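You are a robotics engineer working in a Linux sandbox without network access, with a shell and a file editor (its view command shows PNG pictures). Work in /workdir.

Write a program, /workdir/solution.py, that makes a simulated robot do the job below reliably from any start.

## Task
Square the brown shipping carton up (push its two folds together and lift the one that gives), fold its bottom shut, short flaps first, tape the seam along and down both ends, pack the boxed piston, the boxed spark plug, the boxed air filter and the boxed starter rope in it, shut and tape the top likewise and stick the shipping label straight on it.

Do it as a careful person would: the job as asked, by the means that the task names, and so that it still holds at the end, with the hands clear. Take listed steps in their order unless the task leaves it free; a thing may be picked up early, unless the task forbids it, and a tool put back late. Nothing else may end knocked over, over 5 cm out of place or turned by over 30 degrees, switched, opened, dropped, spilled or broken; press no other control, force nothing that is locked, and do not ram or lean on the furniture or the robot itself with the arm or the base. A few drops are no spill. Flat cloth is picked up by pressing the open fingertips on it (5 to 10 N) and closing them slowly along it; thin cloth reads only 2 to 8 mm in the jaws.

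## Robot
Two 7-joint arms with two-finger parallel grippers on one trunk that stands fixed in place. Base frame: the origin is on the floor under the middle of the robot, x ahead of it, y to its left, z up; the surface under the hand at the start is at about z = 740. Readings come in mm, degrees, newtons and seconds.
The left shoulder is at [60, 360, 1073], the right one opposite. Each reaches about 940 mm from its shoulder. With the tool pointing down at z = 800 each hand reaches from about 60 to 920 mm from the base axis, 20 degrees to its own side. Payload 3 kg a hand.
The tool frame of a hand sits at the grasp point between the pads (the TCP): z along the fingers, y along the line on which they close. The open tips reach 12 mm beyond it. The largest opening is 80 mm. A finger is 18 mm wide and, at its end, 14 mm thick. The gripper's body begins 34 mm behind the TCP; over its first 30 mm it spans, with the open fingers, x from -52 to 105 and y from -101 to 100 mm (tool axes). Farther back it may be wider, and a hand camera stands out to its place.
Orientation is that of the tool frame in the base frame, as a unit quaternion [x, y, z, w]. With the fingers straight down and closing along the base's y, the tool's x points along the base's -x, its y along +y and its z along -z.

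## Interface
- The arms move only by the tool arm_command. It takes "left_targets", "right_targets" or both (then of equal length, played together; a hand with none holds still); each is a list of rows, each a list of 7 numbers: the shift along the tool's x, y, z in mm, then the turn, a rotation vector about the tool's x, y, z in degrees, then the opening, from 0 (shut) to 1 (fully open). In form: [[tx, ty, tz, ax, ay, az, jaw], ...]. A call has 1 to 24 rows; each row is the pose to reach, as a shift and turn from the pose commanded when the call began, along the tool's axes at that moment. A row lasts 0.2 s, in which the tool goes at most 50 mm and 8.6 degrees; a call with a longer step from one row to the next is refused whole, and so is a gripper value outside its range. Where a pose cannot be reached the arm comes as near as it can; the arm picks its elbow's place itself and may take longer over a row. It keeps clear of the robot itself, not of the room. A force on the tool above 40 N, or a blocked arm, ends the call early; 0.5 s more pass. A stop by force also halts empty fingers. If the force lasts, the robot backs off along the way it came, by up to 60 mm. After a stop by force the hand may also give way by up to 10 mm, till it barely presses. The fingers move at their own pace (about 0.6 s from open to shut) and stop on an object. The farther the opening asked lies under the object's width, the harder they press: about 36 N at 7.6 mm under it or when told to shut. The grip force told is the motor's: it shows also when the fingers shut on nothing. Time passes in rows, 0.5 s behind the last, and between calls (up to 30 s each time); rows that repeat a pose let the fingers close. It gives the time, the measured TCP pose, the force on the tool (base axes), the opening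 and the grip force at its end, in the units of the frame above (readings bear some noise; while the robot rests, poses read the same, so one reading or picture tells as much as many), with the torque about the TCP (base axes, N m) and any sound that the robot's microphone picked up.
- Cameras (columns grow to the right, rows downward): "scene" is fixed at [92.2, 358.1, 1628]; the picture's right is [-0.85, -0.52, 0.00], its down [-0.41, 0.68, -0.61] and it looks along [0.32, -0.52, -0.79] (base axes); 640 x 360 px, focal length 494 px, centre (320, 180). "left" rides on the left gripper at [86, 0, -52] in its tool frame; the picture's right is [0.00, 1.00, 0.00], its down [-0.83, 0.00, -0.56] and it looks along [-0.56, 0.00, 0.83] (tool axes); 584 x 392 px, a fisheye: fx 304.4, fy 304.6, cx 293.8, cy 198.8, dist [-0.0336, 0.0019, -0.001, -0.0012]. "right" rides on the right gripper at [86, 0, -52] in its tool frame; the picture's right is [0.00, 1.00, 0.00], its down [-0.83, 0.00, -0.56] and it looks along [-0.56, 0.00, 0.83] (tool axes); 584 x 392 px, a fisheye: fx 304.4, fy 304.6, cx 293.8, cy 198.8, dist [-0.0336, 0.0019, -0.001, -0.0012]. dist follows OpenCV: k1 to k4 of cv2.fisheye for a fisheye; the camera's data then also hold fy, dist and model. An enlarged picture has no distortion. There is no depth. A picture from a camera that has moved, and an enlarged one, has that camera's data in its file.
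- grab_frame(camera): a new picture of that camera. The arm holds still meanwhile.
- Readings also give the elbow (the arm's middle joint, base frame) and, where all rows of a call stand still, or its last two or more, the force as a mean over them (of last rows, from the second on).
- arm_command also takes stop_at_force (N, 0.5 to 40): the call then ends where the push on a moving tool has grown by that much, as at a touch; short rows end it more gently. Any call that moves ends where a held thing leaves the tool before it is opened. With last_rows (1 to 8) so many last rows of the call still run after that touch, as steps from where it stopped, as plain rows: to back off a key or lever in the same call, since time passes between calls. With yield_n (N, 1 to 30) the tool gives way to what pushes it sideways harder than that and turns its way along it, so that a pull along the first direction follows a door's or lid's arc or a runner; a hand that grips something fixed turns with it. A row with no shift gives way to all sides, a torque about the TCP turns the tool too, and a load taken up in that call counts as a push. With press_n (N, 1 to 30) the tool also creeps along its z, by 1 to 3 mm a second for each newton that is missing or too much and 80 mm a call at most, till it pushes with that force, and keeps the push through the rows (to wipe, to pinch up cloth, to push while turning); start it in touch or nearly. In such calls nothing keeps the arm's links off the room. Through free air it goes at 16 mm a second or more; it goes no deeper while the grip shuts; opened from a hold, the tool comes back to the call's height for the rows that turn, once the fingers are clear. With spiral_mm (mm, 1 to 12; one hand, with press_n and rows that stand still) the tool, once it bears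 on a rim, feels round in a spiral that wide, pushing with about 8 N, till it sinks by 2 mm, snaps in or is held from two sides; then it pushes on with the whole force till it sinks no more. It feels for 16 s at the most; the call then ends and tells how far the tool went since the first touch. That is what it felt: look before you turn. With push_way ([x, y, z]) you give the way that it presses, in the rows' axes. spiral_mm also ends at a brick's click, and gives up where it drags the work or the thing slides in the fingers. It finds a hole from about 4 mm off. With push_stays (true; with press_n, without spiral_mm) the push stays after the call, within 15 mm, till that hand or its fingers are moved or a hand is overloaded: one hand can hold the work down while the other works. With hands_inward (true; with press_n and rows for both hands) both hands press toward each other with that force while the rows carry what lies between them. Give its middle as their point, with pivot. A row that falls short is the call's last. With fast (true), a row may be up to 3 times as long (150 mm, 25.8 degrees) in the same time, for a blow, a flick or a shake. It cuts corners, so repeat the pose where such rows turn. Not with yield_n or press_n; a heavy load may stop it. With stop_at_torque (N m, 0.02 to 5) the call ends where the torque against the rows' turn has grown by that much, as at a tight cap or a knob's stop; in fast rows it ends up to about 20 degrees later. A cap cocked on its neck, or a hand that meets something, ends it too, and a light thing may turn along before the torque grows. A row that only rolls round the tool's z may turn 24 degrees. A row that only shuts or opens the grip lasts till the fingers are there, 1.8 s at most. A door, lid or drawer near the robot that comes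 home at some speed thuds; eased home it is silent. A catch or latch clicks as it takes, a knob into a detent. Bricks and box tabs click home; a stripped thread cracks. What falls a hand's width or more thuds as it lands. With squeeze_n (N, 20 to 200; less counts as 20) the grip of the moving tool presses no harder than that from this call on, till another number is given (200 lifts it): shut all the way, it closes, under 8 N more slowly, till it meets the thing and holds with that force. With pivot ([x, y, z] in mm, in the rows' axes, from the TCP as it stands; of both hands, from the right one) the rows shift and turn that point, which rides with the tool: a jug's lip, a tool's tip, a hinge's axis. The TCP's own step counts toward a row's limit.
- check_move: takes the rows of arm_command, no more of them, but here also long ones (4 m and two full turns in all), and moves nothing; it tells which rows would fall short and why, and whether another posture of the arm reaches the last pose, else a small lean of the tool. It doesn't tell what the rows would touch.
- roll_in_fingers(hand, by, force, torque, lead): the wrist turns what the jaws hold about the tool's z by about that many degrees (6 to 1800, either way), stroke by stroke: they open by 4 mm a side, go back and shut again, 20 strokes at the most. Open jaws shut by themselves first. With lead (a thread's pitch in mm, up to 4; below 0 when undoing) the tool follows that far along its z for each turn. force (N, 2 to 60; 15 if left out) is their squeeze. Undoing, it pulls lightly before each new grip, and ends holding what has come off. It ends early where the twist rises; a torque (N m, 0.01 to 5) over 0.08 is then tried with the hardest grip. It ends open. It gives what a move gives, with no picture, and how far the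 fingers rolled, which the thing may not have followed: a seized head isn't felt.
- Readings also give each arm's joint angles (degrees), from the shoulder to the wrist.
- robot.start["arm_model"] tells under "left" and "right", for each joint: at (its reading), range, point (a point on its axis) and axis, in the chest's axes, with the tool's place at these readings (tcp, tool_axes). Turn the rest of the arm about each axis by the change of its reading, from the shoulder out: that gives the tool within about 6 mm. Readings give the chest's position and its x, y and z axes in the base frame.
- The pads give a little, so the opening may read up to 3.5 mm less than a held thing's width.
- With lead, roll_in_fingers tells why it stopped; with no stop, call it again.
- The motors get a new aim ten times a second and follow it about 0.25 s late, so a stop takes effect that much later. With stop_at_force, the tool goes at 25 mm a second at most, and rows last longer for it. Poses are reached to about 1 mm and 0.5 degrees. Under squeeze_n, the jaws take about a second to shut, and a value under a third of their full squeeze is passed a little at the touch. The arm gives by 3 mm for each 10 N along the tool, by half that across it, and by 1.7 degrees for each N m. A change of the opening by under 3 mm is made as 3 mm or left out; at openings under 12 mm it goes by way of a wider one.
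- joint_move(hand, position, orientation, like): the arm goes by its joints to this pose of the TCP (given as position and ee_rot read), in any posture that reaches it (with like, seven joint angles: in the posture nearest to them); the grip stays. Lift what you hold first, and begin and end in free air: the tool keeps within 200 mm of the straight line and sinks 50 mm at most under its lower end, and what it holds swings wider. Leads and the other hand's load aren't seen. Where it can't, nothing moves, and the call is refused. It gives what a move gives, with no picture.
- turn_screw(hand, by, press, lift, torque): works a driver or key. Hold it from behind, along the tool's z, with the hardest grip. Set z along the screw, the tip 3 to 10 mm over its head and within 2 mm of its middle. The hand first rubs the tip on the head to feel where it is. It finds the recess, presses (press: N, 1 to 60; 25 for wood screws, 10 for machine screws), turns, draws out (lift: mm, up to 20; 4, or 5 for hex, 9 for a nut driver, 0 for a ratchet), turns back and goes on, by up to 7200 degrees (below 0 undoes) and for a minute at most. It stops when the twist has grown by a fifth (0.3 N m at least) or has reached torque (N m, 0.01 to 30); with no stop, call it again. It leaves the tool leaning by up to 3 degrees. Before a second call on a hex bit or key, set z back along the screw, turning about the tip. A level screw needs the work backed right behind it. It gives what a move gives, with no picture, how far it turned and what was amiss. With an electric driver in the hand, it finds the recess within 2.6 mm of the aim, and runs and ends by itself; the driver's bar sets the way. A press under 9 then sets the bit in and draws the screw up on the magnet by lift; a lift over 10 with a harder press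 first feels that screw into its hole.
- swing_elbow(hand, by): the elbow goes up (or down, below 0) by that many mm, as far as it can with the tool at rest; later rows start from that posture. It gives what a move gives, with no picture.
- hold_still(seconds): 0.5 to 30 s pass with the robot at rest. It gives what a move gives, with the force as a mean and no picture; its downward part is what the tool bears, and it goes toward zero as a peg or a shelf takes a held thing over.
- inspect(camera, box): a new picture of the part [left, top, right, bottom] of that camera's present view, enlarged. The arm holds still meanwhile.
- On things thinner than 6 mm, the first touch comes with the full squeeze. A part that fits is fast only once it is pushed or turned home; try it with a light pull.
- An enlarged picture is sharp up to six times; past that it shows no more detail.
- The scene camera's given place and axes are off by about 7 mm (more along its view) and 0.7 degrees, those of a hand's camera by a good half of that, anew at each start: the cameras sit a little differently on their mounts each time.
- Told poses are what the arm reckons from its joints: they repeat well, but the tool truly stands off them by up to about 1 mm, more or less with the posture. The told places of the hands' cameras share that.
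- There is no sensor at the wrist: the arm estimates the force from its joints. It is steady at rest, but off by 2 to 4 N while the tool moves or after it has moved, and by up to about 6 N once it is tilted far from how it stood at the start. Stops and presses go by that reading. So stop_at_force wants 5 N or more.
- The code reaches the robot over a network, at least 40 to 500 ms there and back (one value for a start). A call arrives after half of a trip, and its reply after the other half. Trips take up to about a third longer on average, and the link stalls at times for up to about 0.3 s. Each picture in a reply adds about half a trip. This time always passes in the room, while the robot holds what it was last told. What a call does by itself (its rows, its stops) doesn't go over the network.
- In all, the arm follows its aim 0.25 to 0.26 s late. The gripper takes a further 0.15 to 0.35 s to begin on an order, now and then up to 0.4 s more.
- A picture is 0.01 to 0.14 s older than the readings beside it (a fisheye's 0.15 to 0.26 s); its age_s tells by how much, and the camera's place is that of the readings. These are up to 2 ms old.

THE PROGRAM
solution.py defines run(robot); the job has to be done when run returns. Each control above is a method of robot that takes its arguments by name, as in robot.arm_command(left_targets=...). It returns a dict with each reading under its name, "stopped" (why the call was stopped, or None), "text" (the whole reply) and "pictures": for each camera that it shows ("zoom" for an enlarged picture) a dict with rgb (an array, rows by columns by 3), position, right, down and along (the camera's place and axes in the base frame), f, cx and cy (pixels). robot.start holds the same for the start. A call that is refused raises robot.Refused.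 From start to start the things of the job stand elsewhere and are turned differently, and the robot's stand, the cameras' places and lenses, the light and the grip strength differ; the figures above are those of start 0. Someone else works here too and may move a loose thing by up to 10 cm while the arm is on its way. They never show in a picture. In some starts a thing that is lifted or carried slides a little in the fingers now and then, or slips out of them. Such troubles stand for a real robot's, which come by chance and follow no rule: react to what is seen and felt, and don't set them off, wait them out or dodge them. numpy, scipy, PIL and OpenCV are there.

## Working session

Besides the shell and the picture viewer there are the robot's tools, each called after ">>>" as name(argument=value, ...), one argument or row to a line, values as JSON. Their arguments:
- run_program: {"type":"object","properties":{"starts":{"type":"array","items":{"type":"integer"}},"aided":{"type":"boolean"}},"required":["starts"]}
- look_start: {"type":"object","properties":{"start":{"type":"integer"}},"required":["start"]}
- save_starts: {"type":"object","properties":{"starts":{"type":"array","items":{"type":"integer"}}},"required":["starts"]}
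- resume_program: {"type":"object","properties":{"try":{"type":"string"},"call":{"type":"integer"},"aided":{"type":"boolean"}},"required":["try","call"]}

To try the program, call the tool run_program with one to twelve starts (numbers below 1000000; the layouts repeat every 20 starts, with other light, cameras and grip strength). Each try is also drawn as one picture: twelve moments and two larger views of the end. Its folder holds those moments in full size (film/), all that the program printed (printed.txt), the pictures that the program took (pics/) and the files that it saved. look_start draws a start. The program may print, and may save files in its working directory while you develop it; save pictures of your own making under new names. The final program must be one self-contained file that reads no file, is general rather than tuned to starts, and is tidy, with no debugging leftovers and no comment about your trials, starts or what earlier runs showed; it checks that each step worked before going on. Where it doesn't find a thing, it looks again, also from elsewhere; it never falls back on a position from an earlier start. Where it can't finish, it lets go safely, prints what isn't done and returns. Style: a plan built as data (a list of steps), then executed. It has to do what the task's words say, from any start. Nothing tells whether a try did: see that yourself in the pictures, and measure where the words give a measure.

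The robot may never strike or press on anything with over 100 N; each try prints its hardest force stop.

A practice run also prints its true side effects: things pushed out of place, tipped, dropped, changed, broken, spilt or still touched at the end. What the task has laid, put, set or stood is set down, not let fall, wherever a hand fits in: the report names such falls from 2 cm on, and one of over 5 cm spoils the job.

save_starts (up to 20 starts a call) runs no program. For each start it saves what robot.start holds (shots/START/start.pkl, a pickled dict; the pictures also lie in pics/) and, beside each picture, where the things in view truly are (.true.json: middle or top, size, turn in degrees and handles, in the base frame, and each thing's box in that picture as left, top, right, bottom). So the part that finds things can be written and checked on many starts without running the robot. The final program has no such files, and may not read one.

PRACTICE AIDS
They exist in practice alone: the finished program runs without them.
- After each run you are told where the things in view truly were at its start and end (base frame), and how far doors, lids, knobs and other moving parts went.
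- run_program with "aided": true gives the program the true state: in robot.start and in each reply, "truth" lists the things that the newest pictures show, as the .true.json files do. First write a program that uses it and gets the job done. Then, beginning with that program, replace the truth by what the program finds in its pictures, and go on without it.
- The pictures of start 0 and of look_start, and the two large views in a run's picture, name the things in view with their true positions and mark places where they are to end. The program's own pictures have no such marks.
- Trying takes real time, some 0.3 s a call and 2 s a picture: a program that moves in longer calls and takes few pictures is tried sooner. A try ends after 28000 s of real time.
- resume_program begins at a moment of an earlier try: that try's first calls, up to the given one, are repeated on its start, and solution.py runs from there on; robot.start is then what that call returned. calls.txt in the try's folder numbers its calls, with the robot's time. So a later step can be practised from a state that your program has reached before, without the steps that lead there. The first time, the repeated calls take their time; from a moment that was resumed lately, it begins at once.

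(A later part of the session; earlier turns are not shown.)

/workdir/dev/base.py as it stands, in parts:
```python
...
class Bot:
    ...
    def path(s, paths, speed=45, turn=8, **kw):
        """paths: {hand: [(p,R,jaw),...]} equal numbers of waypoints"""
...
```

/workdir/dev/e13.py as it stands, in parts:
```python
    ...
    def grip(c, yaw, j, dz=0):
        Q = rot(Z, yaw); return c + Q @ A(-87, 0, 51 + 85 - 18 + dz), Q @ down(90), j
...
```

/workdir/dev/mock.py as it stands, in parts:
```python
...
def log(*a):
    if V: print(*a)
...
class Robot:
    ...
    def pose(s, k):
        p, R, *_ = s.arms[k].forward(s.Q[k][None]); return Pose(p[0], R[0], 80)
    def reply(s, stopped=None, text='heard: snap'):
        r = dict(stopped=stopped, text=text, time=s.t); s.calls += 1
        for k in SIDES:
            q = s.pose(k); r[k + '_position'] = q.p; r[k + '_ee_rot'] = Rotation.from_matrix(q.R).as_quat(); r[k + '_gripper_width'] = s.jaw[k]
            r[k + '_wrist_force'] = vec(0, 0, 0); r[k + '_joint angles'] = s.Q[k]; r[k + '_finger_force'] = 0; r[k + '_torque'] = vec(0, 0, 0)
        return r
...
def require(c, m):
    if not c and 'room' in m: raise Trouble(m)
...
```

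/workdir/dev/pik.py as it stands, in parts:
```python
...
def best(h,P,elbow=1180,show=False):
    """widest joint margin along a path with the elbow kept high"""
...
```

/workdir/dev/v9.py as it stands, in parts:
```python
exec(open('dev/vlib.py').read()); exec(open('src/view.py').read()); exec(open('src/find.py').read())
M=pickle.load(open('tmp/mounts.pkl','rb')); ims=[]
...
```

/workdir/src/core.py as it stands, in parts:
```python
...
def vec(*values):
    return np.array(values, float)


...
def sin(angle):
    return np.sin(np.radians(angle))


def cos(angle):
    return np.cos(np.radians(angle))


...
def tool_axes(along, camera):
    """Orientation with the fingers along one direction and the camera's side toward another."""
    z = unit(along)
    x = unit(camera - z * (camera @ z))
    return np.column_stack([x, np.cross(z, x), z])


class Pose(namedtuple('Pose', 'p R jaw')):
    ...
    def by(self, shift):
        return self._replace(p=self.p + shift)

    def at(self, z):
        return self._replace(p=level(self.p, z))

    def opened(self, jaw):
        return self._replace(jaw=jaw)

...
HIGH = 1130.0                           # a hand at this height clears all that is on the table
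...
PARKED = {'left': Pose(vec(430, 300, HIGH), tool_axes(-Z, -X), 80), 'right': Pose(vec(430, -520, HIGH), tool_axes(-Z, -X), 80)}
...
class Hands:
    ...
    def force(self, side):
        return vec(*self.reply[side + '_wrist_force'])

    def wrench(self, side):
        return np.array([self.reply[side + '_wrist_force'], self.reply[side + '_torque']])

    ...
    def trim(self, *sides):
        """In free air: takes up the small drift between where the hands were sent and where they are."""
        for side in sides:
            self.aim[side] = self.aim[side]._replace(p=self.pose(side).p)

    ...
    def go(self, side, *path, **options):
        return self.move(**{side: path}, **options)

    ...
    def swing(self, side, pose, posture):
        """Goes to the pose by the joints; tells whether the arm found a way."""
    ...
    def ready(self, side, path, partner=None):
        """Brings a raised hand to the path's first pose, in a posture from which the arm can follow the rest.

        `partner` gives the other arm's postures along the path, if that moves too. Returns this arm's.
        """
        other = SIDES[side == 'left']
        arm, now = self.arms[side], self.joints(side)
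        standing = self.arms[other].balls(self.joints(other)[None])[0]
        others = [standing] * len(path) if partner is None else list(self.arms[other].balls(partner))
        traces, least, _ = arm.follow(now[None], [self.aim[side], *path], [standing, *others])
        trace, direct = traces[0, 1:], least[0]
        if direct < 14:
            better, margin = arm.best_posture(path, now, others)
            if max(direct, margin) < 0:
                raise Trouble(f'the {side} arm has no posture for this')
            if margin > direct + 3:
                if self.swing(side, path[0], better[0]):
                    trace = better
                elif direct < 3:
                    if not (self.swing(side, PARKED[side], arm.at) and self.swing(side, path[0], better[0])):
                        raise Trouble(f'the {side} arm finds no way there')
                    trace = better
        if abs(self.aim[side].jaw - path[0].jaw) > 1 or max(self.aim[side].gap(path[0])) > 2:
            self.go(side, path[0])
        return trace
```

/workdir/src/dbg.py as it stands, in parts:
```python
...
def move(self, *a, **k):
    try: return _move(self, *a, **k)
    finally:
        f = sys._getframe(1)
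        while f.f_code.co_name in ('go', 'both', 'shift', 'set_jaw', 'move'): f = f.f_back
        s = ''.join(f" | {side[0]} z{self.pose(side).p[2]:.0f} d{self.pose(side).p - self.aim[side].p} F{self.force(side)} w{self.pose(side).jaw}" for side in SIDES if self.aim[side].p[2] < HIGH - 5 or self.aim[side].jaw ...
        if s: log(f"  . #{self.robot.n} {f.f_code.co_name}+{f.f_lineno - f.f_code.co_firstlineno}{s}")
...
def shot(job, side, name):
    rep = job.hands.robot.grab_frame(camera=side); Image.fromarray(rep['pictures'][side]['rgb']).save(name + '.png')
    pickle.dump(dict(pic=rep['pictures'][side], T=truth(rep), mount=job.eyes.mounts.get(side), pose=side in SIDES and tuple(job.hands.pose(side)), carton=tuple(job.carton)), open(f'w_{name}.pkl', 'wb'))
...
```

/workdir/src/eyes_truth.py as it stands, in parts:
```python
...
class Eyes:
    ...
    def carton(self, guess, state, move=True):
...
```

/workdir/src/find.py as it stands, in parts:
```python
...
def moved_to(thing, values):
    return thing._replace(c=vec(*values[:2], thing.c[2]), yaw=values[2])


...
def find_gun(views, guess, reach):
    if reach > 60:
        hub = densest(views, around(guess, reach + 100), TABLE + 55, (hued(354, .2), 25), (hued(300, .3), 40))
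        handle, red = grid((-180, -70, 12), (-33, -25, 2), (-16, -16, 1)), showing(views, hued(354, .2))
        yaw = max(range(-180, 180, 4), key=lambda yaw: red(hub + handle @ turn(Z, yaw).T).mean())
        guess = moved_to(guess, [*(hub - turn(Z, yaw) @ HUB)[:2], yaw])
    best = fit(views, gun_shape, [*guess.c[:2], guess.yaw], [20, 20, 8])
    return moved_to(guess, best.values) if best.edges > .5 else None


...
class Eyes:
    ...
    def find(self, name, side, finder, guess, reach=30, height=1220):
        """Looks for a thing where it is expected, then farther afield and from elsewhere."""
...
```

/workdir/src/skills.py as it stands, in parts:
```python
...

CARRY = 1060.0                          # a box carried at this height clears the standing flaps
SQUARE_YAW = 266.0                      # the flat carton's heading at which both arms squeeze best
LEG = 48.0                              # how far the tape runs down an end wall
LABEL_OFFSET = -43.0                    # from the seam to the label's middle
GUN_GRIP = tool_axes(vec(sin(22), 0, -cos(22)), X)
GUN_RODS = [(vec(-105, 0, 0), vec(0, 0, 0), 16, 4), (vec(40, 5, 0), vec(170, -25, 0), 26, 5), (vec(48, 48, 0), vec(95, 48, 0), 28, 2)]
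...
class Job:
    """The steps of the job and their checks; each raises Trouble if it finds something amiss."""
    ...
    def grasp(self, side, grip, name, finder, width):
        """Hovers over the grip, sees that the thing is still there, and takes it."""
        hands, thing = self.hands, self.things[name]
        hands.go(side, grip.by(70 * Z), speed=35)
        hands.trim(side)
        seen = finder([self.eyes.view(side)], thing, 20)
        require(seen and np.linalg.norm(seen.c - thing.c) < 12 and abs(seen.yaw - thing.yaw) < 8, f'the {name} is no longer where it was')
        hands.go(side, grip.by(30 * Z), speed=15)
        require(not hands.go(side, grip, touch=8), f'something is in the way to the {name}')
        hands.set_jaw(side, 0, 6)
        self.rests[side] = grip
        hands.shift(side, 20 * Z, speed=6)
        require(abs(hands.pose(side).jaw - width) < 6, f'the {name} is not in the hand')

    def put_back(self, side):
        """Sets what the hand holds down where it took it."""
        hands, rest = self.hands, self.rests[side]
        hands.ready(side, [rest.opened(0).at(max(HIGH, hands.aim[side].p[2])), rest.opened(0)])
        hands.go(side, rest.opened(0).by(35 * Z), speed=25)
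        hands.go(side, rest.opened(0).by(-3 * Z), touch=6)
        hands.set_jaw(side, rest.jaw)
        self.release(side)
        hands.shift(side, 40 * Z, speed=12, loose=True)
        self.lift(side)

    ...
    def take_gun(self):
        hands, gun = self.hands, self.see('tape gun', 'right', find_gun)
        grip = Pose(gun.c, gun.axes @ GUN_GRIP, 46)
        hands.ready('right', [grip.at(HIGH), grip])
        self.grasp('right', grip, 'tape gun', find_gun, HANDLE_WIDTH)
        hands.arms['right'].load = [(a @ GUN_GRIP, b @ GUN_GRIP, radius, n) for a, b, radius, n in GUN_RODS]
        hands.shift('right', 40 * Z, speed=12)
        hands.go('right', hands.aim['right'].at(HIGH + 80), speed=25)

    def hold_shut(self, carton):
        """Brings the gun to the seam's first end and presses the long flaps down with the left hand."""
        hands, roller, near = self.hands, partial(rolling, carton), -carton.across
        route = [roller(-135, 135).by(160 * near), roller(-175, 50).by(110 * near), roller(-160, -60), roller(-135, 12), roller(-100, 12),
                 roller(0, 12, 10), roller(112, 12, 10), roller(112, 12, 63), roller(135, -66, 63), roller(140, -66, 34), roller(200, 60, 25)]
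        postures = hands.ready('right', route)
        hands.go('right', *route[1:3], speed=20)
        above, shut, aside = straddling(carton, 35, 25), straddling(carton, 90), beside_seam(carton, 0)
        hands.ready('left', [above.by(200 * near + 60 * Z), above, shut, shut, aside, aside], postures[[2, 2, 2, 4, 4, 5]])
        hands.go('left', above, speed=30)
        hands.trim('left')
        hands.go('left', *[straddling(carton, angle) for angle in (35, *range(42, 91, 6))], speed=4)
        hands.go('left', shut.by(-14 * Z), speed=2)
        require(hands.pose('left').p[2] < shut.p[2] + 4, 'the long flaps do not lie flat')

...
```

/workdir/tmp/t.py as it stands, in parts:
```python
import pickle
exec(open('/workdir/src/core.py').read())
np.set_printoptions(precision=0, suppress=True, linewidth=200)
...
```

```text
start 207: the program ran to its end; ended at 3 s after 1 calls; force stops 0; side effects: none; picture: runs/059_start207/film.png
truly, at the start (base frame, mm): brown shipping carton middle [630.0, -45.0, 742.0], turned -90.0 degrees; boxed piston middle [482.0, 267.0, 768.0], turned -86.0 degrees; brown shipping carton inside top [585.0, -45.0, 828.0], turned -90.0 degrees; boxed spark plug middle [600.0, 364.0, 753.0], turned -82.0 degrees; boxed air filter middle [566.0, 221.0, 757.0], turned -174.0 degrees; boxed starter rope middle [736.0, 314.0, 755.0], turned 76.0 degrees; shipping label middle [770.0, 200.0, 815.0], turned -90.0 degrees; brown shipping carton back wall middle [630.0, -215.0, 752.0], turned to 178.0 degrees (shut 90.0, open 0.0); brown shipping carton back top flap middle [724.0, -215.0, 752.0], turned to 0.0 degrees (shut 90.0, open 0.0); brown shipping carton back bottom flap middle [536.0, -215.0, 752.0], turned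 to 0.0 degrees (shut 90.0, open 0.0); brown shipping carton front top flap middle [724.0, -45.0, 742.0], turned to 0.0 degrees (shut 90.0, open 0.0); brown shipping carton left wall middle [630.0, -10.0, 749.0], turned to 2.0 degrees (shut 90.0, open 0.0); brown shipping carton left top flap middle [720.0, -10.0, 749.0], turned to 0.0 degrees (shut 90.0, open 0.0); brown shipping carton front bottom flap middle [536.0, -45.0, 742.0], turned to 0.0 degrees (shut 90.0, open 0.0); brown shipping carton left bottom flap middle [540.0, -10.0, 749.0], turned to 0.0 degrees (shut 90.0, open 0.0); red tape gun middle [644.0, -456.0, 769.0], turned 2.0 degrees
truly, at the end (base frame, mm): brown shipping carton middle [630.0, -45.0, 742.0], turned -90.0 degrees; boxed piston middle [482.0, 267.0, 768.0], turned -86.0 degrees; brown shipping carton inside top [585.0, -45.0, 828.0], turned -90.0 degrees; boxed spark plug middle [600.0, 364.0, 753.0], turned -82.0 degrees; boxed air filter middle [566.0, 221.0, 757.0], turned -174.0 degrees; boxed starter rope middle [736.0, 314.0, 755.0], turned 76.0 degrees; shipping label middle [770.0, 200.0, 815.0], turned -90.0 degrees; brown shipping carton back wall middle [630.0, -215.0, 752.0], turned to 178.0 degrees (shut 90.0, open 0.0); brown shipping carton back top flap middle [724.0, -215.0, 752.0], turned to 0.0 degrees (shut 90.0, open 0.0); brown shipping carton back bottom flap middle [536.0, -215.0, 752.0], turned to 0.0 degrees (shut 90.0, open 0.0); brown shipping carton front top flap middle [724.0, -45.0, 742.0], turned to 0.0 degrees (shut 90.0, open 0.0); brown shipping carton left wall middle [630.0, -10.0, 749.0], turned to 2.0 degrees (shut 90.0, open 0.0); brown shipping carton left top flap middle [720.0, -10.0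, 749.0], turned to 0.0 degrees (shut 90.0, open 0.0); brown shipping carton front bottom flap middle [536.0, -45.0, 742.0], turned to 0.0 degrees (shut 90.0, open 0.0); brown shipping carton left bottom flap middle [540.0, -10.0, 749.0], turned to 0.0 degrees (shut 90.0, open 0.0); red tape gun middle [644.0, -456.0, 769.0], turned 2.0 degrees
truly, parts that move: brown shipping carton back wall turns from 90 (shut) to 0 (open) degrees: 178 at the start, 178 to 178 on the way, 178 at the end; brown shipping carton back top flap turns from 90 (shut) to 0 (open) degrees: 0 at the start, 0 to 0 on the way, 0 at the end; brown shipping carton back bottom flap turns from 90 (shut) to 0 (open) degrees: 0 at the start, 0 to 0 on the way, 0 at the end; brown shipping carton front top flap turns from 90 (shut) to 0 (open) degrees: 0 at the start, 0 to 0 on the way, 0 at the end; brown shipping carton left wall turns from 90 (shut) to 0 (open) degrees: 2 at the start, 2 to 2 on the way, 2 at the end; brown shipping carton left top flap turns from 90 (shut) to 0 (open) degrees: 0 at the start, 0 to 0 on the way, 0 at the end; brown shipping carton front bottom flap turns from 90 (shut) to 0 (open) degrees: 0 at the start, 0 to 0 on the way, 0 at the end; brown shipping carton left bottom flap turns from 90 (shut) to 0 (open) degrees: 0 at the start, 0 to 0 on the way, 0 at the end
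grip 33.3 32.7

start 3: the program ran to its end; ended at 3 s after 1 calls; force stops 0; side effects: none; picture: runs/059_start3/film.png
truly, at the start (base frame, mm): brown shipping carton middle [505.0, -54.0, 742.0], turned -82.0 degrees; boxed piston middle [410.0, 161.0, 768.0], turned -121.0 degrees; brown shipping carton inside top [461.0, -61.0, 828.0], turned -82.0 degrees; boxed spark plug middle [430.0, 283.0, 753.0], turned 68.0 degrees; boxed air filter middle [533.0, 198.0, 757.0], turned -176.0 degrees; boxed starter rope middle [553.0, 120.0, 755.0], turned 91.0 degrees; shipping label middle [633.0, 239.0, 815.0], turned -87.0 degrees; brown shipping carton back top flap middle [623.0, -209.0, 752.0], turned to 0.0 degrees (shut 90.0, open 0.0); brown shipping carton back wall middle [530.0, -222.0, 752.0], turned to 178.0 degrees (shut 90.0, open 0.0); label feeder middle [659.0, 240.0, 777.0], turned -87.0 degrees; brown shipping carton front top flap middle [598.0, -41.0, 742.0], turned to 0.0 degrees (shut 90.0, open 0.0); brown shipping carton back bottom flap middle [437.0, -236.0, 752.0], turned to 0.0 degrees (shut 90.0, open 0.0); brown shipping carton left top flap middle [589.0, -7.0, 749.0], turned to 0.0 degrees (shut 90.0, open 0.0); brown shipping carton left wall middle [500.0, -19.0, 749.0], turned to 2.0 degrees (shut 90.0, open 0.0); brown shipping carton front bottom flap middle [413.0, -68.0, 742.0], turned to 0.0 degrees (shut 90.0, open 0.0); brown shipping carton left bottom flap middle [411.0, -32.0, 749.0], turned to 0.0 degrees (shut 90.0, open 0.0)
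truly, at the end (base frame, mm): brown shipping carton middle [505.0, -54.0, 742.0], turned -82.0 degrees; boxed piston middle [410.0, 161.0, 768.0], turned -121.0 degrees; brown shipping carton inside top [461.0, -61.0, 828.0], turned -82.0 degrees; boxed spark plug middle [430.0, 283.0, 753.0], turned 68.0 degrees; boxed air filter middle [533.0, 198.0, 757.0], turned -176.0 degrees; boxed starter rope middle [553.0, 120.0, 755.0], turned 91.0 degrees; shipping label middle [633.0, 239.0, 815.0], turned -87.0 degrees; brown shipping carton back top flap middle [623.0, -209.0, 752.0], turned to 0.0 degrees (shut 90.0, open 0.0); brown shipping carton back wall middle [530.0, -222.0, 752.0], turned to 178.0 degrees (shut 90.0, open 0.0); label feeder middle [659.0, 240.0, 777.0], turned -87.0 degrees; brown shipping carton front top flap middle [598.0, -41.0, 742.0], turned to 0.0 degrees (shut 90.0, open 0.0); brown shipping carton back bottom flap middle [437.0, -236.0, 752.0], turned to 0.0 degrees (shut 90.0, open 0.0); brown shipping carton left top flap middle [589.0, -7.0, 749.0], turned to 0.0 degrees (shut 90.0, open 0.0); brown shipping carton left wall middle [500.0, -19.0, 749.0], turned to 2.0 degrees (shut 90.0, open 0.0); brown shipping carton front bottom flap middle [413.0, -68.0, 742.0], turned to 0.0 degrees (shut 90.0, open 0.0); brown shipping carton left bottom flap middle [411.0, -32.0, 749.0], turned to 0.0 degrees (shut 90.0, open 0.0)
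truly, parts that move: brown shipping carton back top flap turns from 90 (shut) to 0 (open) degrees: 0 at the start, 0 to 0 on the way, 0 at the end; brown shipping carton back wall turns from 90 (shut) to 0 (open) degrees: 178 at the start, 178 to 178 on the way, 178 at the end; brown shipping carton front top flap turns from 90 (shut) to 0 (open) degrees: 0 at the start, 0 to 0 on the way, 0 at the end; brown shipping carton back bottom flap turns from 90 (shut) to 0 (open) degrees: 0 at the start, 0 to 0 on the way, 0 at the end; brown shipping carton left top flap turns from 90 (shut) to 0 (open) degrees: 0 at the start, 0 to 0 on the way, 0 at the end; brown shipping carton left wall turns from 90 (shut) to 0 (open) degrees: 2 at the start, 2 to 2 on the way, 2 at the end; brown shipping carton front bottom flap turns from 90 (shut) to 0 (open) degrees: 0 at the start, 0 to 0 on the way, 0 at the end; brown shipping carton left bottom flap turns from 90 (shut) to 0 (open) degrees: 0 at the start, 0 to 0 on the way, 0 at the end
grip 25.2 25.6

start 33: the program ran to its end; ended at 3 s after 1 calls; force stops 0; side effects: none; picture: runs/059_start33/film.png
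truly, at the start (base frame, mm): brown shipping carton middle [580.0, -95.0, 742.0], turned -90.0 degrees; boxed piston middle [519.0, 248.0, 768.0], turned -150.0 degrees; brown shipping carton inside top [535.0, -95.0, 828.0], turned -90.0 degrees; boxed spark plug middle [625.0, 142.0, 753.0], turned -115.0 degrees; boxed air filter middle [640.0, 289.0, 757.0], turned -136.0 degrees; boxed starter rope middle [502.0, 122.0, 755.0], turned 109.0 degrees; shipping label middle [720.0, 150.0, 815.0], turned -90.0 degrees; brown shipping carton back top flap middle [674.0, -265.0, 752.0], turned to 0.0 degrees (shut 90.0, open 0.0); brown shipping carton back wall middle [580.0, -265.0, 752.0], turned to 178.0 degrees (shut 90.0, open 0.0); brown shipping carton front top flap middle [674.0, -95.0, 742.0], turned to 0.0 degrees (shut 90.0, open 0.0); brown shipping carton left top flap middle [670.0, -60.0, 749.0], turned to 0.0 degrees (shut 90.0, open 0.0); brown shipping carton left wall middle [580.0, -60.0, 749.0], turned to 2.0 degrees (shut 90.0, open 0.0); brown shipping carton back bottom flap middle [486.0, -265.0, 752.0], turned to 0.0 degrees (shut 90.0, open 0.0); carton leaflet middle [959.0, -230.0, 873.0], turned -90.0 degrees; label feeder middle [746.0, 150.0, 777.0], turned -90.0 degrees; brown shipping carton front bottom flap middle [486.0, -95.0, 742.0], turned to 0.0 degrees (shut 90.0, open 0.0)
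truly, at the end (base frame, mm): brown shipping carton middle [580.0, -95.0, 742.0], turned -90.0 degrees; boxed piston middle [519.0, 248.0, 768.0], turned -150.0 degrees; brown shipping carton inside top [535.0, -95.0, 828.0], turned -90.0 degrees; boxed spark plug middle [625.0, 142.0, 753.0], turned -115.0 degrees; boxed air filter middle [640.0, 289.0, 757.0], turned -136.0 degrees; boxed starter rope middle [502.0, 122.0, 755.0], turned 109.0 degrees; shipping label middle [720.0, 150.0, 815.0], turned -90.0 degrees; brown shipping carton back top flap middle [674.0, -265.0, 752.0], turned to 0.0 degrees (shut 90.0, open 0.0); brown shipping carton back wall middle [580.0, -265.0, 752.0], turned to 178.0 degrees (shut 90.0, open 0.0); brown shipping carton front top flap middle [674.0, -95.0, 742.0], turned to 0.0 degrees (shut 90.0, open 0.0); brown shipping carton left top flap middle [670.0, -60.0, 749.0], turned to 0.0 degrees (shut 90.0, open 0.0); brown shipping carton left wall middle [580.0, -60.0, 749.0], turned to 2.0 degrees (shut 90.0, open 0.0); brown shipping carton back bottom flap middle [486.0, -265.0, 752.0], turned to 0.0 degrees (shut 90.0, open 0.0); carton leaflet middle [959.0, -230.0, 873.0], turned -90.0 degrees; label feeder middle [746.0, 150.0, 777.0], turned -90.0 degrees; brown shipping carton front bottom flap middle [486.0, -95.0, 742.0], turned to 0.0 degrees (shut 90.0, open 0.0)
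truly, parts that move: brown shipping carton back top flap turns from 90 (shut) to 0 (open) degrees: 0 at the start, 0 to 0 on the way, 0 at the end; brown shipping carton back wall turns from 90 (shut) to 0 (open) degrees: 178 at the start, 178 to 178 on the way, 178 at the end; brown shipping carton front top flap turns from 90 (shut) to 0 (open) degrees: 0 at the start, 0 to 0 on the way, 0 at the end; brown shipping carton left top flap turns from 90 (shut) to 0 (open) degrees: 0 at the start, 0 to 0 on the way, 0 at the end; brown shipping carton left wall turns from 90 (shut) to 0 (open) degrees: 2 at the start, 2 to 2 on the way, 2 at the end; brown shipping carton back bottom flap turns from 90 (shut) to 0 (open) degrees: 0 at the start, 0 to 0 on the way, 0 at the end; brown shipping carton front bottom flap turns from 90 (shut) to 0 (open) degrees: 0 at the start, 0 to 0 on the way, 0 at the end
grip 30.8 30.4

start 100: the program ran to its end; ended at 3 s after 1 calls; force stops 0; side effects: none; picture: runs/059_start100/film.png
truly, at the start (base frame, mm): brown shipping carton middle [420.0, -133.0, 742.0], turned -89.0 degrees; boxed piston middle [419.0, 200.0, 768.0], turned -29.0 degrees; brown shipping carton inside top [375.0, -134.0, 828.0], turned -89.0 degrees; boxed spark plug middle [393.0, 297.0, 753.0], turned 90.0 degrees; boxed air filter middle [530.0, 92.0, 757.0], turned 147.0 degrees; boxed starter rope middle [361.0, 101.0, 755.0], turned -157.0 degrees; shipping label middle [646.0, 185.0, 815.0], turned -99.0 degrees; label feeder middle [672.0, 180.0, 777.0], turned -99.0 degrees; brown shipping carton back top flap middle [518.0, -300.0, 752.0], turned to 0.0 degrees (shut 90.0, open 0.0); carton leaflet middle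 [779.0, -185.0, 873.0], turned -82.0 degrees; brown shipping carton front top flap middle [514.0, -130.0, 742.0], turned to 0.0 degrees (shut 90.0, open 0.0); brown shipping carton left top flap middle [509.0, -95.0, 749.0], turned to 0.0 degrees (shut 90.0, open 0.0); brown shipping carton back wall middle [424.0, -302.0, 752.0], turned to 178.0 degrees (shut 90.0, open 0.0); brown shipping carton left wall middle [419.0, -98.0, 749.0], turned to 2.0 degrees (shut 90.0, open 0.0); brown shipping carton right wall middle [425.0, -338.0, 745.0], turned to 2.0 degrees (shut 90.0, open 0.0); brown shipping carton back bottom flap middle [330.0, -305.0, 752.0], turned to 0.0 degrees (shut 90.0, open 0.0)
truly, at the end (base frame, mm): brown shipping carton middle [420.0, -133.0, 742.0], turned -89.0 degrees; boxed piston middle [419.0, 200.0, 768.0], turned -29.0 degrees; brown shipping carton inside top [375.0, -134.0, 828.0], turned -89.0 degrees; boxed spark plug middle [393.0, 297.0, 753.0], turned 90.0 degrees; boxed air filter middle [530.0, 92.0, 757.0], turned 147.0 degrees; boxed starter rope middle [361.0, 101.0, 755.0], turned -157.0 degrees; shipping label middle [646.0, 185.0, 815.0], turned -99.0 degrees; label feeder middle [672.0, 180.0, 777.0], turned -99.0 degrees; brown shipping carton back top flap middle [518.0, -300.0, 752.0], turned to 0.0 degrees (shut 90.0, open 0.0); carton leaflet middle [779.0, -185.0, 873.0], turned -82.0 degrees; brown shipping carton front top flap middle [514.0, -130.0, 742.0], turned to 0.0 degrees (shut 90.0, open 0.0); brown shipping carton left top flap middle [509.0, -95.0, 749.0], turned to 0.0 degrees (shut 90.0, open 0.0); brown shipping carton back wall middle [424.0, -302.0, 752.0], turned to 178.0 degrees (shut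 90.0, open 0.0); brown shipping carton left wall middle [419.0, -98.0, 749.0], turned to 2.0 degrees (shut 90.0, open 0.0); brown shipping carton right wall middle [425.0, -338.0, 745.0], turned to 2.0 degrees (shut 90.0, open 0.0); brown shipping carton back bottom flap middle [330.0, -305.0, 752.0], turned to 0.0 degrees (shut 90.0, open 0.0)
truly, parts that move: brown shipping carton back top flap turns from 90 (shut) to 0 (open) degrees: 0 at the start, 0 to 0 on the way, 0 at the end; brown shipping carton front top flap turns from 90 (shut) to 0 (open) degrees: 0 at the start, 0 to 0 on the way, 0 at the end; brown shipping carton left top flap turns from 90 (shut) to 0 (open) degrees: 0 at the start, 0 to 0 on the way, 0 at the end; brown shipping carton back wall turns from 90 (shut) to 0 (open) degrees: 178 at the start, 178 to 178 on the way, 178 at the end; brown shipping carton left wall turns from 90 (shut) to 0 (open) degrees: 2 at the start, 2 to 2 on the way, 2 at the end; brown shipping carton right wall turns from 90 (shut) to 0 (open) degrees: 2 at the start, 2 to 2 on the way, 2 at the end; brown shipping carton back bottom flap turns from 90 (shut) to 0 (open) degrees: 0 at the start, 0 to 0 on the way, 0 at the end
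grip 25.1 24.7

start 101: the program ran to its end; ended at 3 s after 1 calls; force stops 0; side effects: none; picture: runs/059_start101/film.png
truly, at the start (base frame, mm): brown shipping carton middle [370.0, -94.0, 742.0], turned -80.0 degrees; boxed piston middle [414.0, 261.0, 768.0], turned 123.0 degrees; brown shipping carton inside top [326.0, -101.0, 828.0], turned -80.0 degrees; boxed spark plug middle [376.0, 151.0, 753.0], turned -75.0 degrees; boxed air filter middle [515.0, 216.0, 757.0], turned -117.0 degrees; boxed starter rope middle [550.0, 36.0, 755.0], turned -71.0 degrees; shipping label middle [659.0, 170.0, 815.0], turned -106.0 degrees; brown shipping carton back top flap middle [492.0, -244.0, 752.0], turned to 0.0 degrees (shut 90.0, open 0.0); label feeder middle [684.0, 163.0, 777.0], turned -106.0 degrees; brown shipping carton back wall middle [400.0, -261.0, 752.0], turned to 178.0 degrees (shut 90.0, open 0.0); carton leaflet middle [842.0, -188.0, 873.0], turned -92.0 degrees; brown shipping carton front top flap middle [462.0, -77.0, 742.0], turned to 0.0 degrees (shut 90.0, open 0.0); brown shipping carton left top flap middle [452.0, -43.0, 749.0], turned to 0.0 degrees (shut 90.0, open 0.0); red tape gun middle [494.0, -506.0, 769.0], turned 2.0 degrees; brown shipping carton back bottom flap middle [307.0, -277.0, 752.0], turned to 0.0 degrees (shut 90.0, open 0.0); brown shipping carton left wall middle [364.0, -59.0, 749.0], turned to 2.0 degrees (shut 90.0, open 0.0)
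truly, at the end (base frame, mm): brown shipping carton middle [370.0, -94.0, 742.0], turned -80.0 degrees; boxed piston middle [414.0, 261.0, 768.0], turned 123.0 degrees; brown shipping carton inside top [326.0, -101.0, 828.0], turned -80.0 degrees; boxed spark plug middle [376.0, 151.0, 753.0], turned -75.0 degrees; boxed air filter middle [515.0, 216.0, 757.0], turned -117.0 degrees; boxed starter rope middle [550.0, 36.0, 755.0], turned -71.0 degrees; shipping label middle [659.0, 170.0, 815.0], turned -106.0 degrees; brown shipping carton back top flap middle [492.0, -244.0, 752.0], turned to 0.0 degrees (shut 90.0, open 0.0); label feeder middle [684.0, 163.0, 777.0], turned -106.0 degrees; brown shipping carton back wall middle [400.0, -261.0, 752.0], turned to 178.0 degrees (shut 90.0, open 0.0); carton leaflet middle [842.0, -188.0, 873.0], turned -92.0 degrees; brown shipping carton front top flap middle [462.0, -77.0, 742.0], turned to 0.0 degrees (shut 90.0, open 0.0); brown shipping carton left top flap middle [452.0, -43.0, 749.0], turned to 0.0 degrees (shut 90.0, open 0.0); red tape gun middle [494.0, -506.0, 769.0], turned 2.0 degrees; brown shipping carton back bottom flap middle [307.0, -277.0, 752.0], turned to 0.0 degrees (shut 90.0, open 0.0); brown shipping carton left wall middle [364.0, -59.0, 749.0], turned to 2.0 degrees (shut 90.0, open 0.0)
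truly, parts that move: brown shipping carton back top flap turns from 90 (shut) to 0 (open) degrees: 0 at the start, 0 to 0 on the way, 0 at the end; brown shipping carton back wall turns from 90 (shut) to 0 (open) degrees: 178 at the start, 178 to 178 on the way, 178 at the end; brown shipping carton front top flap turns from 90 (shut) to 0 (open) degrees: 0 at the start, 0 to 0 on the way, 0 at the end; brown shipping carton left top flap turns from 90 (shut) to 0 (open) degrees: 0 at the start, 0 to 0 on the way, 0 at the end; brown shipping carton back bottom flap turns from 90 (shut) to 0 (open) degrees: 0 at the start, 0 to 0 on the way, 0 at the end; brown shipping carton left wall turns from 90 (shut) to 0 (open) degrees: 2 at the start, 2 to 2 on the way, 2 at the end
grip 26.9 27.9

start 104: the program ran to its end; ended at 3 s after 1 calls; force stops 0; side effects: none; picture: runs/059_start104/film.png
truly, at the start (base frame, mm): brown shipping carton middle [589.0, -122.0, 742.0], turned -97.0 degrees; boxed piston middle [440.0, 63.0, 768.0], turned 103.0 degrees; brown shipping carton inside top [544.0, -117.0, 828.0], turned -97.0 degrees; boxed spark plug middle [629.0, 345.0, 753.0], turned -25.0 degrees; boxed air filter middle [636.0, 242.0, 757.0], turned 171.0 degrees; boxed starter rope middle [528.0, 166.0, 755.0], turned 108.0 degrees; shipping label middle [710.0, 98.0, 815.0], turned -94.0 degrees; brown shipping carton left bottom flap middle [503.0, -77.0, 749.0], turned to 0.0 degrees (shut 90.0, open 0.0); brown shipping carton front bottom flap middle [495.0, -112.0, 742.0], turned to 0.0 degrees (shut 90.0, open 0.0); label feeder middle [736.0, 96.0, 777.0], turned -94.0 degrees; brown shipping carton left wall middle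 [593.0, -87.0, 749.0], turned to 2.0 degrees (shut 90.0, open 0.0); brown shipping carton back bottom flap middle [476.0, -280.0, 752.0], turned to 0.0 degrees (shut 90.0, open 0.0); brown shipping carton back wall middle [569.0, -291.0, 752.0], turned to 178.0 degrees (shut 90.0, open 0.0); brown shipping carton right bottom flap middle [476.0, -316.0, 745.0], turned to -0.0 degrees (shut 90.0, open 0.0); brown shipping carton left top flap middle [682.0, -98.0, 749.0], turned to 0.0 degrees (shut 90.0, open 0.0); brown shipping carton front top flap middle [682.0, -133.0, 742.0], turned to 0.0 degrees (shut 90.0, open 0.0)
truly, at the end (base frame, mm): brown shipping carton middle [589.0, -122.0, 742.0], turned -97.0 degrees; boxed piston middle [440.0, 63.0, 768.0], turned 103.0 degrees; brown shipping carton inside top [544.0, -117.0, 828.0], turned -97.0 degrees; boxed spark plug middle [629.0, 345.0, 753.0], turned -25.0 degrees; boxed air filter middle [636.0, 242.0, 757.0], turned 171.0 degrees; boxed starter rope middle [528.0, 166.0, 755.0], turned 108.0 degrees; shipping label middle [710.0, 98.0, 815.0], turned -94.0 degrees; brown shipping carton left bottom flap middle [503.0, -77.0, 749.0], turned to 0.0 degrees (shut 90.0, open 0.0); brown shipping carton front bottom flap middle [495.0, -112.0, 742.0], turned to 0.0 degrees (shut 90.0, open 0.0); label feeder middle [736.0, 96.0, 777.0], turned -94.0 degrees; brown shipping carton left wall middle [593.0, -87.0, 749.0], turned to 2.0 degrees (shut 90.0, open 0.0); brown shipping carton back bottom flap middle [476.0, -280.0, 752.0], turned to 0.0 degrees (shut 90.0, open 0.0); brown shipping carton back wall middle [569.0, -291.0, 752.0], turned to 178.0 degrees (shut 90.0, open 0.0); brown shipping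 carton right bottom flap middle [476.0, -316.0, 745.0], turned to -0.0 degrees (shut 90.0, open 0.0); brown shipping carton left top flap middle [682.0, -98.0, 749.0], turned to 0.0 degrees (shut 90.0, open 0.0); brown shipping carton front top flap middle [682.0, -133.0, 742.0], turned to 0.0 degrees (shut 90.0, open 0.0)
truly, parts that move: brown shipping carton left bottom flap turns from 90 (shut) to 0 (open) degrees: 0 at the start, 0 to 0 on the way, 0 at the end; brown shipping carton front bottom flap turns from 90 (shut) to 0 (open) degrees: 0 at the start, 0 to 0 on the way, 0 at the end; brown shipping carton left wall turns from 90 (shut) to 0 (open) degrees: 2 at the start, 2 to 2 on the way, 2 at the end; brown shipping carton back bottom flap turns from 90 (shut) to 0 (open) degrees: 0 at the start, 0 to 0 on the way, 0 at the end; brown shipping carton back wall turns from 90 (shut) to 0 (open) degrees: 178 at the start, 178 to 178 on the way, 178 at the end; brown shipping carton right bottom flap turns from 90 (shut) to 0 (open) degrees: -0 at the start, -0 to -0 on the way, -0 at the end; brown shipping carton left top flap turns from 90 (shut) to 0 (open) degrees: 0 at the start, 0 to 0 on the way, 0 at the end; brown shipping carton front top flap turns from 90 (shut) to 0 (open) degrees: 0 at the start, 0 to 0 on the way, 0 at the end
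grip 22.9 22.8

start 105: the program ran to its end; ended at 3 s after 1 calls; force stops 0; side effects: none; picture: runs/059_start105/film.png
truly, at the start (base frame, mm): brown shipping carton middle [390.0, -67.0, 742.0], turned -90.0 degrees; boxed piston middle [473.0, 143.0, 768.0], turned -25.0 degrees; brown shipping carton inside top [345.0, -67.0, 828.0], turned -90.0 degrees; boxed spark plug middle [376.0, 122.0, 753.0], turned 89.0 degrees; boxed air filter middle [414.0, 241.0, 757.0], turned -115.0 degrees; boxed starter rope middle [507.0, 383.0, 755.0], turned -95.0 degrees; shipping label middle [657.0, 142.0, 815.0], turned -54.0 degrees; brown shipping carton left top flap middle [480.0, -32.0, 749.0], turned to 0.0 degrees (shut 90.0, open 0.0); brown shipping carton front top flap middle [484.0, -67.0, 742.0], turned to 0.0 degrees (shut 90.0, open 0.0); brown shipping carton left wall middle [390.0, -32.0, 749.0], turned to 2.0 degrees (shut 90.0, open 0.0); brown shipping carton back top flap middle [483.0, -237.0, 752.0], turned to 0.0 degrees (shut 90.0, open 0.0); label feeder middle [678.0, 157.0, 777.0], turned -54.0 degrees; brown shipping carton back wall middle [389.0, -237.0, 752.0], turned to 178.0 degrees (shut 90.0, open 0.0); brown shipping carton left bottom flap middle [300.0, -32.0, 749.0], turned to 0.0 degrees (shut 90.0, open 0.0); brown shipping carton front bottom flap middle [296.0, -67.0, 742.0], turned to 0.0 degrees (shut 90.0, open 0.0); brown shipping carton back bottom flap middle [295.0, -237.0, 752.0], turned to 0.0 degrees (shut 90.0, open 0.0)
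truly, at the end (base frame, mm): brown shipping carton middle [390.0, -67.0, 742.0], turned -90.0 degrees; boxed piston middle [473.0, 143.0, 768.0], turned -25.0 degrees; brown shipping carton inside top [345.0, -67.0, 828.0], turned -90.0 degrees; boxed spark plug middle [376.0, 122.0, 753.0], turned 89.0 degrees; boxed air filter middle [414.0, 241.0, 757.0], turned -115.0 degrees; boxed starter rope middle [507.0, 383.0, 755.0], turned -95.0 degrees; shipping label middle [657.0, 142.0, 815.0], turned -54.0 degrees; brown shipping carton left top flap middle [480.0, -32.0, 749.0], turned to 0.0 degrees (shut 90.0, open 0.0); brown shipping carton front top flap middle [484.0, -67.0, 742.0], turned to 0.0 degrees (shut 90.0, open 0.0); brown shipping carton left wall middle [390.0, -32.0, 749.0], turned to 2.0 degrees (shut 90.0, open 0.0); label feeder middle [678.0, 157.0, 777.0], turned -54.0 degrees; brown shipping carton back top flap middle [483.0, -237.0, 752.0], turned to 0.0 degrees (shut 90.0, open 0.0); brown shipping carton back wall middle [389.0, -237.0, 752.0], turned to 178.0 degrees (shut 90.0, open 0.0); brown shipping carton left bottom flap middle [300.0, -32.0, 749.0], turned to 0.0 degrees (shut 90.0, open 0.0); brown shipping carton front bottom flap middle [296.0, -67.0, 742.0], turned to 0.0 degrees (shut 90.0, open 0.0); brown shipping carton back bottom flap middle [295.0, -237.0, 752.0], turned to 0.0 degrees (shut 90.0, open 0.0)
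truly, parts that move: brown shipping carton left top flap turns from 90 (shut) to 0 (open) degrees: 0 at the start, 0 to 0 on the way, 0 at the end; brown shipping carton front top flap turns from 90 (shut) to 0 (open) degrees: 0 at the start, 0 to 0 on the way, 0 at the end; brown shipping carton left wall turns from 90 (shut) to 0 (open) degrees: 2 at the start, 2 to 2 on the way, 2 at the end; brown shipping carton back top flap turns from 90 (shut) to 0 (open) degrees: 0 at the start, 0 to 0 on the way, 0 at the end; brown shipping carton back wall turns from 90 (shut) to 0 (open) degrees: 178 at the start, 178 to 178 on the way, 178 at the end; brown shipping carton left bottom flap turns from 90 (shut) to 0 (open) degrees: 0 at the start, 0 to 0 on the way, 0 at the end; brown shipping carton front bottom flap turns from 90 (shut) to 0 (open) degrees: 0 at the start, 0 to 0 on the way, 0 at the end; brown shipping carton back bottom flap turns from 90 (shut) to 0 (open) degrees: 0 at the start, 0 to 0 on the way, 0 at the end
grip 16.6 16.9

start 106: the program ran to its end; ended at 3 s after 1 calls; force stops 0; side effects: none; picture: runs/059_start106/film.png
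truly, at the start (base frame, mm): brown shipping carton middle [477.0, -141.0, 742.0], turned -10.0 degrees; boxed piston middle [421.0, 69.0, 768.0], turned -45.0 degrees; brown shipping carton inside top [469.0, -185.0, 828.0], turned -10.0 degrees; boxed spark plug middle [410.0, 267.0, 753.0], turned -120.0 degrees; boxed air filter middle [545.0, 341.0, 757.0], turned 159.0 degrees; boxed starter rope middle [531.0, 146.0, 755.0], turned -133.0 degrees; shipping label middle [703.0, 159.0, 815.0], turned -86.0 degrees; label feeder middle [729.0, 160.0, 777.0], turned -86.0 degrees; brown shipping carton back bottom flap middle [628.0, -264.0, 752.0], turned to 0.0 degrees (shut 90.0, open 0.0); brown shipping carton front bottom flap middle [461.0, -234.0, 742.0], turned to 0.1 degrees (shut 90.0, open 0.0); brown shipping carton left bottom flap middle [427.0, -224.0, 749.0], turned to 0.0 degrees (shut 90.0, open 0.0); brown shipping carton back wall middle [645.0, -172.0, 752.0], turned to 178.0 degrees (shut 90.0, open 0.0); brown shipping carton left wall middle [443.0, -135.0, 749.0], turned to 2.0 degrees (shut 90.0, open 0.0); brown shipping carton left top flap middle [459.0, -47.0, 749.0], turned to 0.0 degrees (shut 90.0, open 0.0); brown shipping carton front top flap middle [494.0, -49.0, 742.0], turned to 0.0 degrees (shut 90.0, open 0.0); brown shipping carton back top flap middle [661.0, -79.0, 752.0], turned to 0.0 degrees (shut 90.0, open 0.0)
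truly, at the end (base frame, mm): brown shipping carton middle [477.0, -141.0, 742.0], turned -10.0 degrees; boxed piston middle [421.0, 69.0, 768.0], turned -45.0 degrees; brown shipping carton inside top [469.0, -185.0, 828.0], turned -10.0 degrees; boxed spark plug middle [410.0, 267.0, 753.0], turned -120.0 degrees; boxed air filter middle [545.0, 341.0, 757.0], turned 159.0 degrees; boxed starter rope middle [531.0, 146.0, 755.0], turned -133.0 degrees; shipping label middle [703.0, 159.0, 815.0], turned -86.0 degrees; label feeder middle [729.0, 160.0, 777.0], turned -86.0 degrees; brown shipping carton back bottom flap middle [628.0, -264.0, 752.0], turned to 0.0 degrees (shut 90.0, open 0.0); brown shipping carton front bottom flap middle [461.0, -234.0, 742.0], turned to 0.1 degrees (shut 90.0, open 0.0); brown shipping carton left bottom flap middle [427.0, -224.0, 749.0], turned to 0.0 degrees (shut 90.0, open 0.0); brown shipping carton back wall middle [645.0, -172.0, 752.0], turned to 178.0 degrees (shut 90.0, open 0.0); brown shipping carton left wall middle [443.0, -135.0, 749.0], turned to 2.0 degrees (shut 90.0, open 0.0); brown shipping carton left top flap middle [459.0, -47.0, 749.0], turned to 0.0 degrees (shut 90.0, open 0.0); brown shipping carton front top flap middle [494.0, -49.0, 742.0], turned to 0.0 degrees (shut 90.0, open 0.0); brown shipping carton back top flap middle [661.0, -79.0, 752.0], turned to 0.0 degrees (shut 90.0, open 0.0)
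truly, parts that move: brown shipping carton back bottom flap turns from 90 (shut) to 0 (open) degrees: 0 at the start, 0 to 0 on the way, 0 at the end; brown shipping carton front bottom flap turns from 90 (shut) to 0 (open) degrees: 0.1 at the start, 0.1 to 0.1 on the way, 0.1 at the end; brown shipping carton left bottom flap turns from 90 (shut) to 0 (open) degrees: 0 at the start, 0 to 0 on the way, 0 at the end; brown shipping carton back wall turns from 90 (shut) to 0 (open) degrees: 178 at the start, 178 to 178 on the way, 178 at the end; brown shipping carton left wall turns from 90 (shut) to 0 (open) degrees: 2 at the start, 2 to 2 on the way, 2 at the end; brown shipping carton left top flap turns from 90 (shut) to 0 (open) degrees: 0 at the start, 0 to 0 on the way, 0 at the end; brown shipping carton front top flap turns from 90 (shut) to 0 (open) degrees: 0 at the start, 0 to 0 on the way, 0 at the end; brown shipping carton back top flap turns from 90 (shut) to 0 (open) degrees: 0 at the start, 0 to 0 on the way, 0 at the end
grip 16.4 13.6

start 108: the program ran to its end; ended at 3 s after 1 calls; force stops 0; side effects: none; picture: runs/059_start108/film.png
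truly, at the start (base frame, mm): brown shipping carton middle [483.0, -115.0, 742.0], turned -98.0 degrees; boxed piston middle [358.0, 124.0, 768.0], turned -129.0 degrees; brown shipping carton inside top [439.0, -109.0, 828.0], turned -98.0 degrees; boxed spark plug middle [373.0, 234.0, 753.0], turned -138.0 degrees; boxed air filter middle [535.0, 256.0, 757.0], turned 11.0 degrees; boxed starter rope middle [506.0, 74.0, 755.0], turned 97.0 degrees; shipping label middle [654.0, 141.0, 815.0], turned -59.0 degrees; brown shipping carton back top flap middle [551.0, -297.0, 752.0], turned to 0.0 degrees (shut 90.0, open 0.0); brown shipping carton right top flap middle [542.0, -331.0, 745.0], turned to -0.0 degrees (shut 90.0, open 0.0); brown shipping carton back wall middle [458.0, -284.0, 752.0], turned to 178.0 degrees (shut 90.0, open 0.0); brown shipping carton right wall middle [453.0, -319.0, 745.0], turned to 2.0 degrees (shut 90.0, open 0.0); brown shipping carton front top flap middle [576.0, -129.0, 742.0], turned to 0.0 degrees (shut 90.0, open 0.0); brown shipping carton left top flap middle [577.0, -94.0, 749.0], turned to 0.0 degrees (shut 90.0, open 0.0); carton leaflet middle [825.0, -204.0, 873.0], turned -86.0 degrees; brown shipping carton back bottom flap middle [365.0, -270.0, 752.0], turned to 0.0 degrees (shut 90.0, open 0.0); brown shipping carton left wall middle [488.0, -81.0, 749.0], turned to 2.0 degrees (shut 90.0, open 0.0)
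truly, at the end (base frame, mm): brown shipping carton middle [483.0, -115.0, 742.0], turned -98.0 degrees; boxed piston middle [358.0, 124.0, 768.0], turned -129.0 degrees; brown shipping carton inside top [439.0, -109.0, 828.0], turned -98.0 degrees; boxed spark plug middle [373.0, 234.0, 753.0], turned -138.0 degrees; boxed air filter middle [535.0, 256.0, 757.0], turned 11.0 degrees; boxed starter rope middle [506.0, 74.0, 755.0], turned 97.0 degrees; shipping label middle [654.0, 141.0, 815.0], turned -59.0 degrees; brown shipping carton back top flap middle [551.0, -297.0, 752.0], turned to 0.0 degrees (shut 90.0, open 0.0); brown shipping carton right top flap middle [542.0, -331.0, 745.0], turned to -0.0 degrees (shut 90.0, open 0.0); brown shipping carton back wall middle [458.0, -284.0, 752.0], turned to 178.0 degrees (shut 90.0, open 0.0); brown shipping carton right wall middle [453.0, -319.0, 745.0], turned to 2.0 degrees (shut 90.0, open 0.0); brown shipping carton front top flap middle [576.0, -129.0, 742.0], turned to 0.0 degrees (shut 90.0, open 0.0); brown shipping carton left top flap middle [577.0, -94.0, 749.0], turned to 0.0 degrees (shut 90.0, open 0.0); carton leaflet middle [825.0, -204.0, 873.0], turned -86.0 degrees; brown shipping carton back bottom flap middle [365.0, -270.0, 752.0], turned to 0.0 degrees (shut 90.0, open 0.0); brown shipping carton left wall middle [488.0, -81.0, 749.0], turned to 2.0 degrees (shut 90.0, open 0.0)
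truly, parts that move: brown shipping carton back top flap turns from 90 (shut) to 0 (open) degrees: 0 at the start, 0 to 0 on the way, 0 at the end; brown shipping carton right top flap turns from 90 (shut) to 0 (open) degrees: -0 at the start, -0 to -0 on the way, -0 at the end; brown shipping carton back wall turns from 90 (shut) to 0 (open) degrees: 178 at the start, 178 to 178 on the way, 178 at the end; brown shipping carton right wall turns from 90 (shut) to 0 (open) degrees: 2 at the start, 2 to 2 on the way, 2 at the end; brown shipping carton front top flap turns from 90 (shut) to 0 (open) degrees: 0 at the start, 0 to 0 on the way, 0 at the end; brown shipping carton left top flap turns from 90 (shut) to 0 (open) degrees: 0 at the start, 0 to 0 on the way, 0 at the end; brown shipping carton back bottom flap turns from 90 (shut) to 0 (open) degrees: 0 at the start, 0 to 0 on the way, 0 at the end; brown shipping carton left wall turns from 90 (shut) to 0 (open) degrees: 2 at the start, 2 to 2 on the way, 2 at the end
grip 18.2 28.7
```

```bash
cd /workdir && python3 - <<'EOF'
s = open('src/skills.py').read()
s = s.replace("GUN_GRIP = tool_axes(vec(sin(22), 0, -cos(22)), X)", "GUN_GRIP = tool_axes(vec(sin(26), 0, -cos(26)), X)      # so that the handle rests against the hand")
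s = s.replace("CARRY = 1060.0 ", "ALOFT = 1270.0                          # the tape gun swings clear of the carton at this height\nCARRY = 1060.0 ")
s = s.replace("hands.go('right', hands.aim['right'].at(HIGH + 80), speed=25)", "hands.go('right', hands.aim['right'].at(ALOFT), speed=25)")
s = s.replace("route = [roller(-135, 135).by(160 * near),", "route = [roller(-115, 0).by(160 * near).at(ALOFT),")
s = s.replace("        hands.ready(side, [rest.opened(0).at(max(HIGH, hands.aim[side].p[2])), rest.opened(0)])\n",
 "        height = ALOFT if hands.arms[side].load else HIGH\n        hands.go(side, hands.aim[side].at(height), speed=25)\n        hands.ready(side, [rest.opened(0).at(height), rest.opened(0)])\n")
s = s.replace("""        require(not hands.go(side, grip, touch=8), f'something is in the way to the {name}')
""", """        hands.go(side, grip, touch=8)
        require(hands.pose(side).p[2] < grip.p[2] + 5, f'something is in the way to the {name}')
""")
open('src/skills.py', 'w').write(s)
s = open('src/core.py').read()
s = s.replace("if not (self.swing(side, PARKED[side], arm.at) and", "via = PARKED[side].at(max(HIGH, path[0].p[2])).opened(path[0].jaw)\n                    if not (self.swing(side, via, arm.at) and").replace(".opened(path[0].jaw)\n                    if not", "\n                    if not")
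open('src/core.py', 'w').write(s)
s = open('src/find.py').read()
s = s.replace("return moved_to(guess, best.values) if best.edges > .5 else None", "return moved_to(guess, best.values) if best.edges > .35 else None")
open('src/find.py', 'w').write(s)
s = open('src/dbg.py').read()
s = s.replace("""w{self.pose(side).jaw}" for side""", """w{self.pose(side).jaw}" + (f" g{self.reply[side + '_finger_force']:.0f} T{(self.wrench(side)[1] * 100).round()}" if self.aim[side].jaw == 0 else '') for side""")
open('src/dbg.py', 'w').write(s)
EOF
cat > tmp/x1.py <<'EOF'
def roll_tape(self, carton):
    hands, roller, along = self.hands, partial(rolling, carton), carton.along
    hands.go('right', roller(-155, -LEG), speed=10); hands.trim('right'); w0 = hands.wrench('right')
    def tell(tag):
        w = hands.wrench('right') - w0
        log(f"   PRY {tag} F{-w[0] @ along:.1f} byT {w[1] @ carton.across / .177:.1f} w{hands.pose('right').jaw} g{hands.reply['right_finger_force']} left {hands.force('left') @ along:.1f}")
    for a in range(-141, -100, 4):
        hands.go('right', roller(a, -LEG), speed=3); tell(a)
        if a % 8 == 3 and a > -135:
            hands.go('right', roller(a, -LEG + 7), speed=3); tell('up'); hands.go('right', roller(a, -LEG), speed=3)
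    shot(self, 'right', 'pried'); T = hands.robot.T.get('red tape gun'); p = hands.pose('right'); log('   gun', T and ((vec(*T['centre']) - p.p) @ p.R @ GUN_GRIP.T))
    for a in (-115, -125, -135, -150): hands.go('right', roller(a, -LEG), speed=3); tell(a)
    raise SystemError
Job.roll_tape = roll_tape
EOF
export OMP_NUM_THREADS=1; for n in 2 7 11 18; do A=0 B=9 python3 dev/mock.py $n; done; src/mk 058_start218 7 -l 7 -x tmp/x1.py
```

```text
2 e230 t434 c169 cpu22 [ 413. -197.]279>[60.  0.]272 berth[ 448. -200.]
7 e430 t428 c166 cpu23 [ 630. -130.]270>[-15.   0.]270 berth[ 532. -180.]
11 e330 t426 c166 cpu22 [568. -65.]287>[-15. -15.]272 berth[ 483. -185.]
18 e380 t436 c169 cpu23 [ 565. -215.]282>[-45. -45.]254 berth[ 515. -190.]
resume 058_start218 133
ok 1644 lines
```

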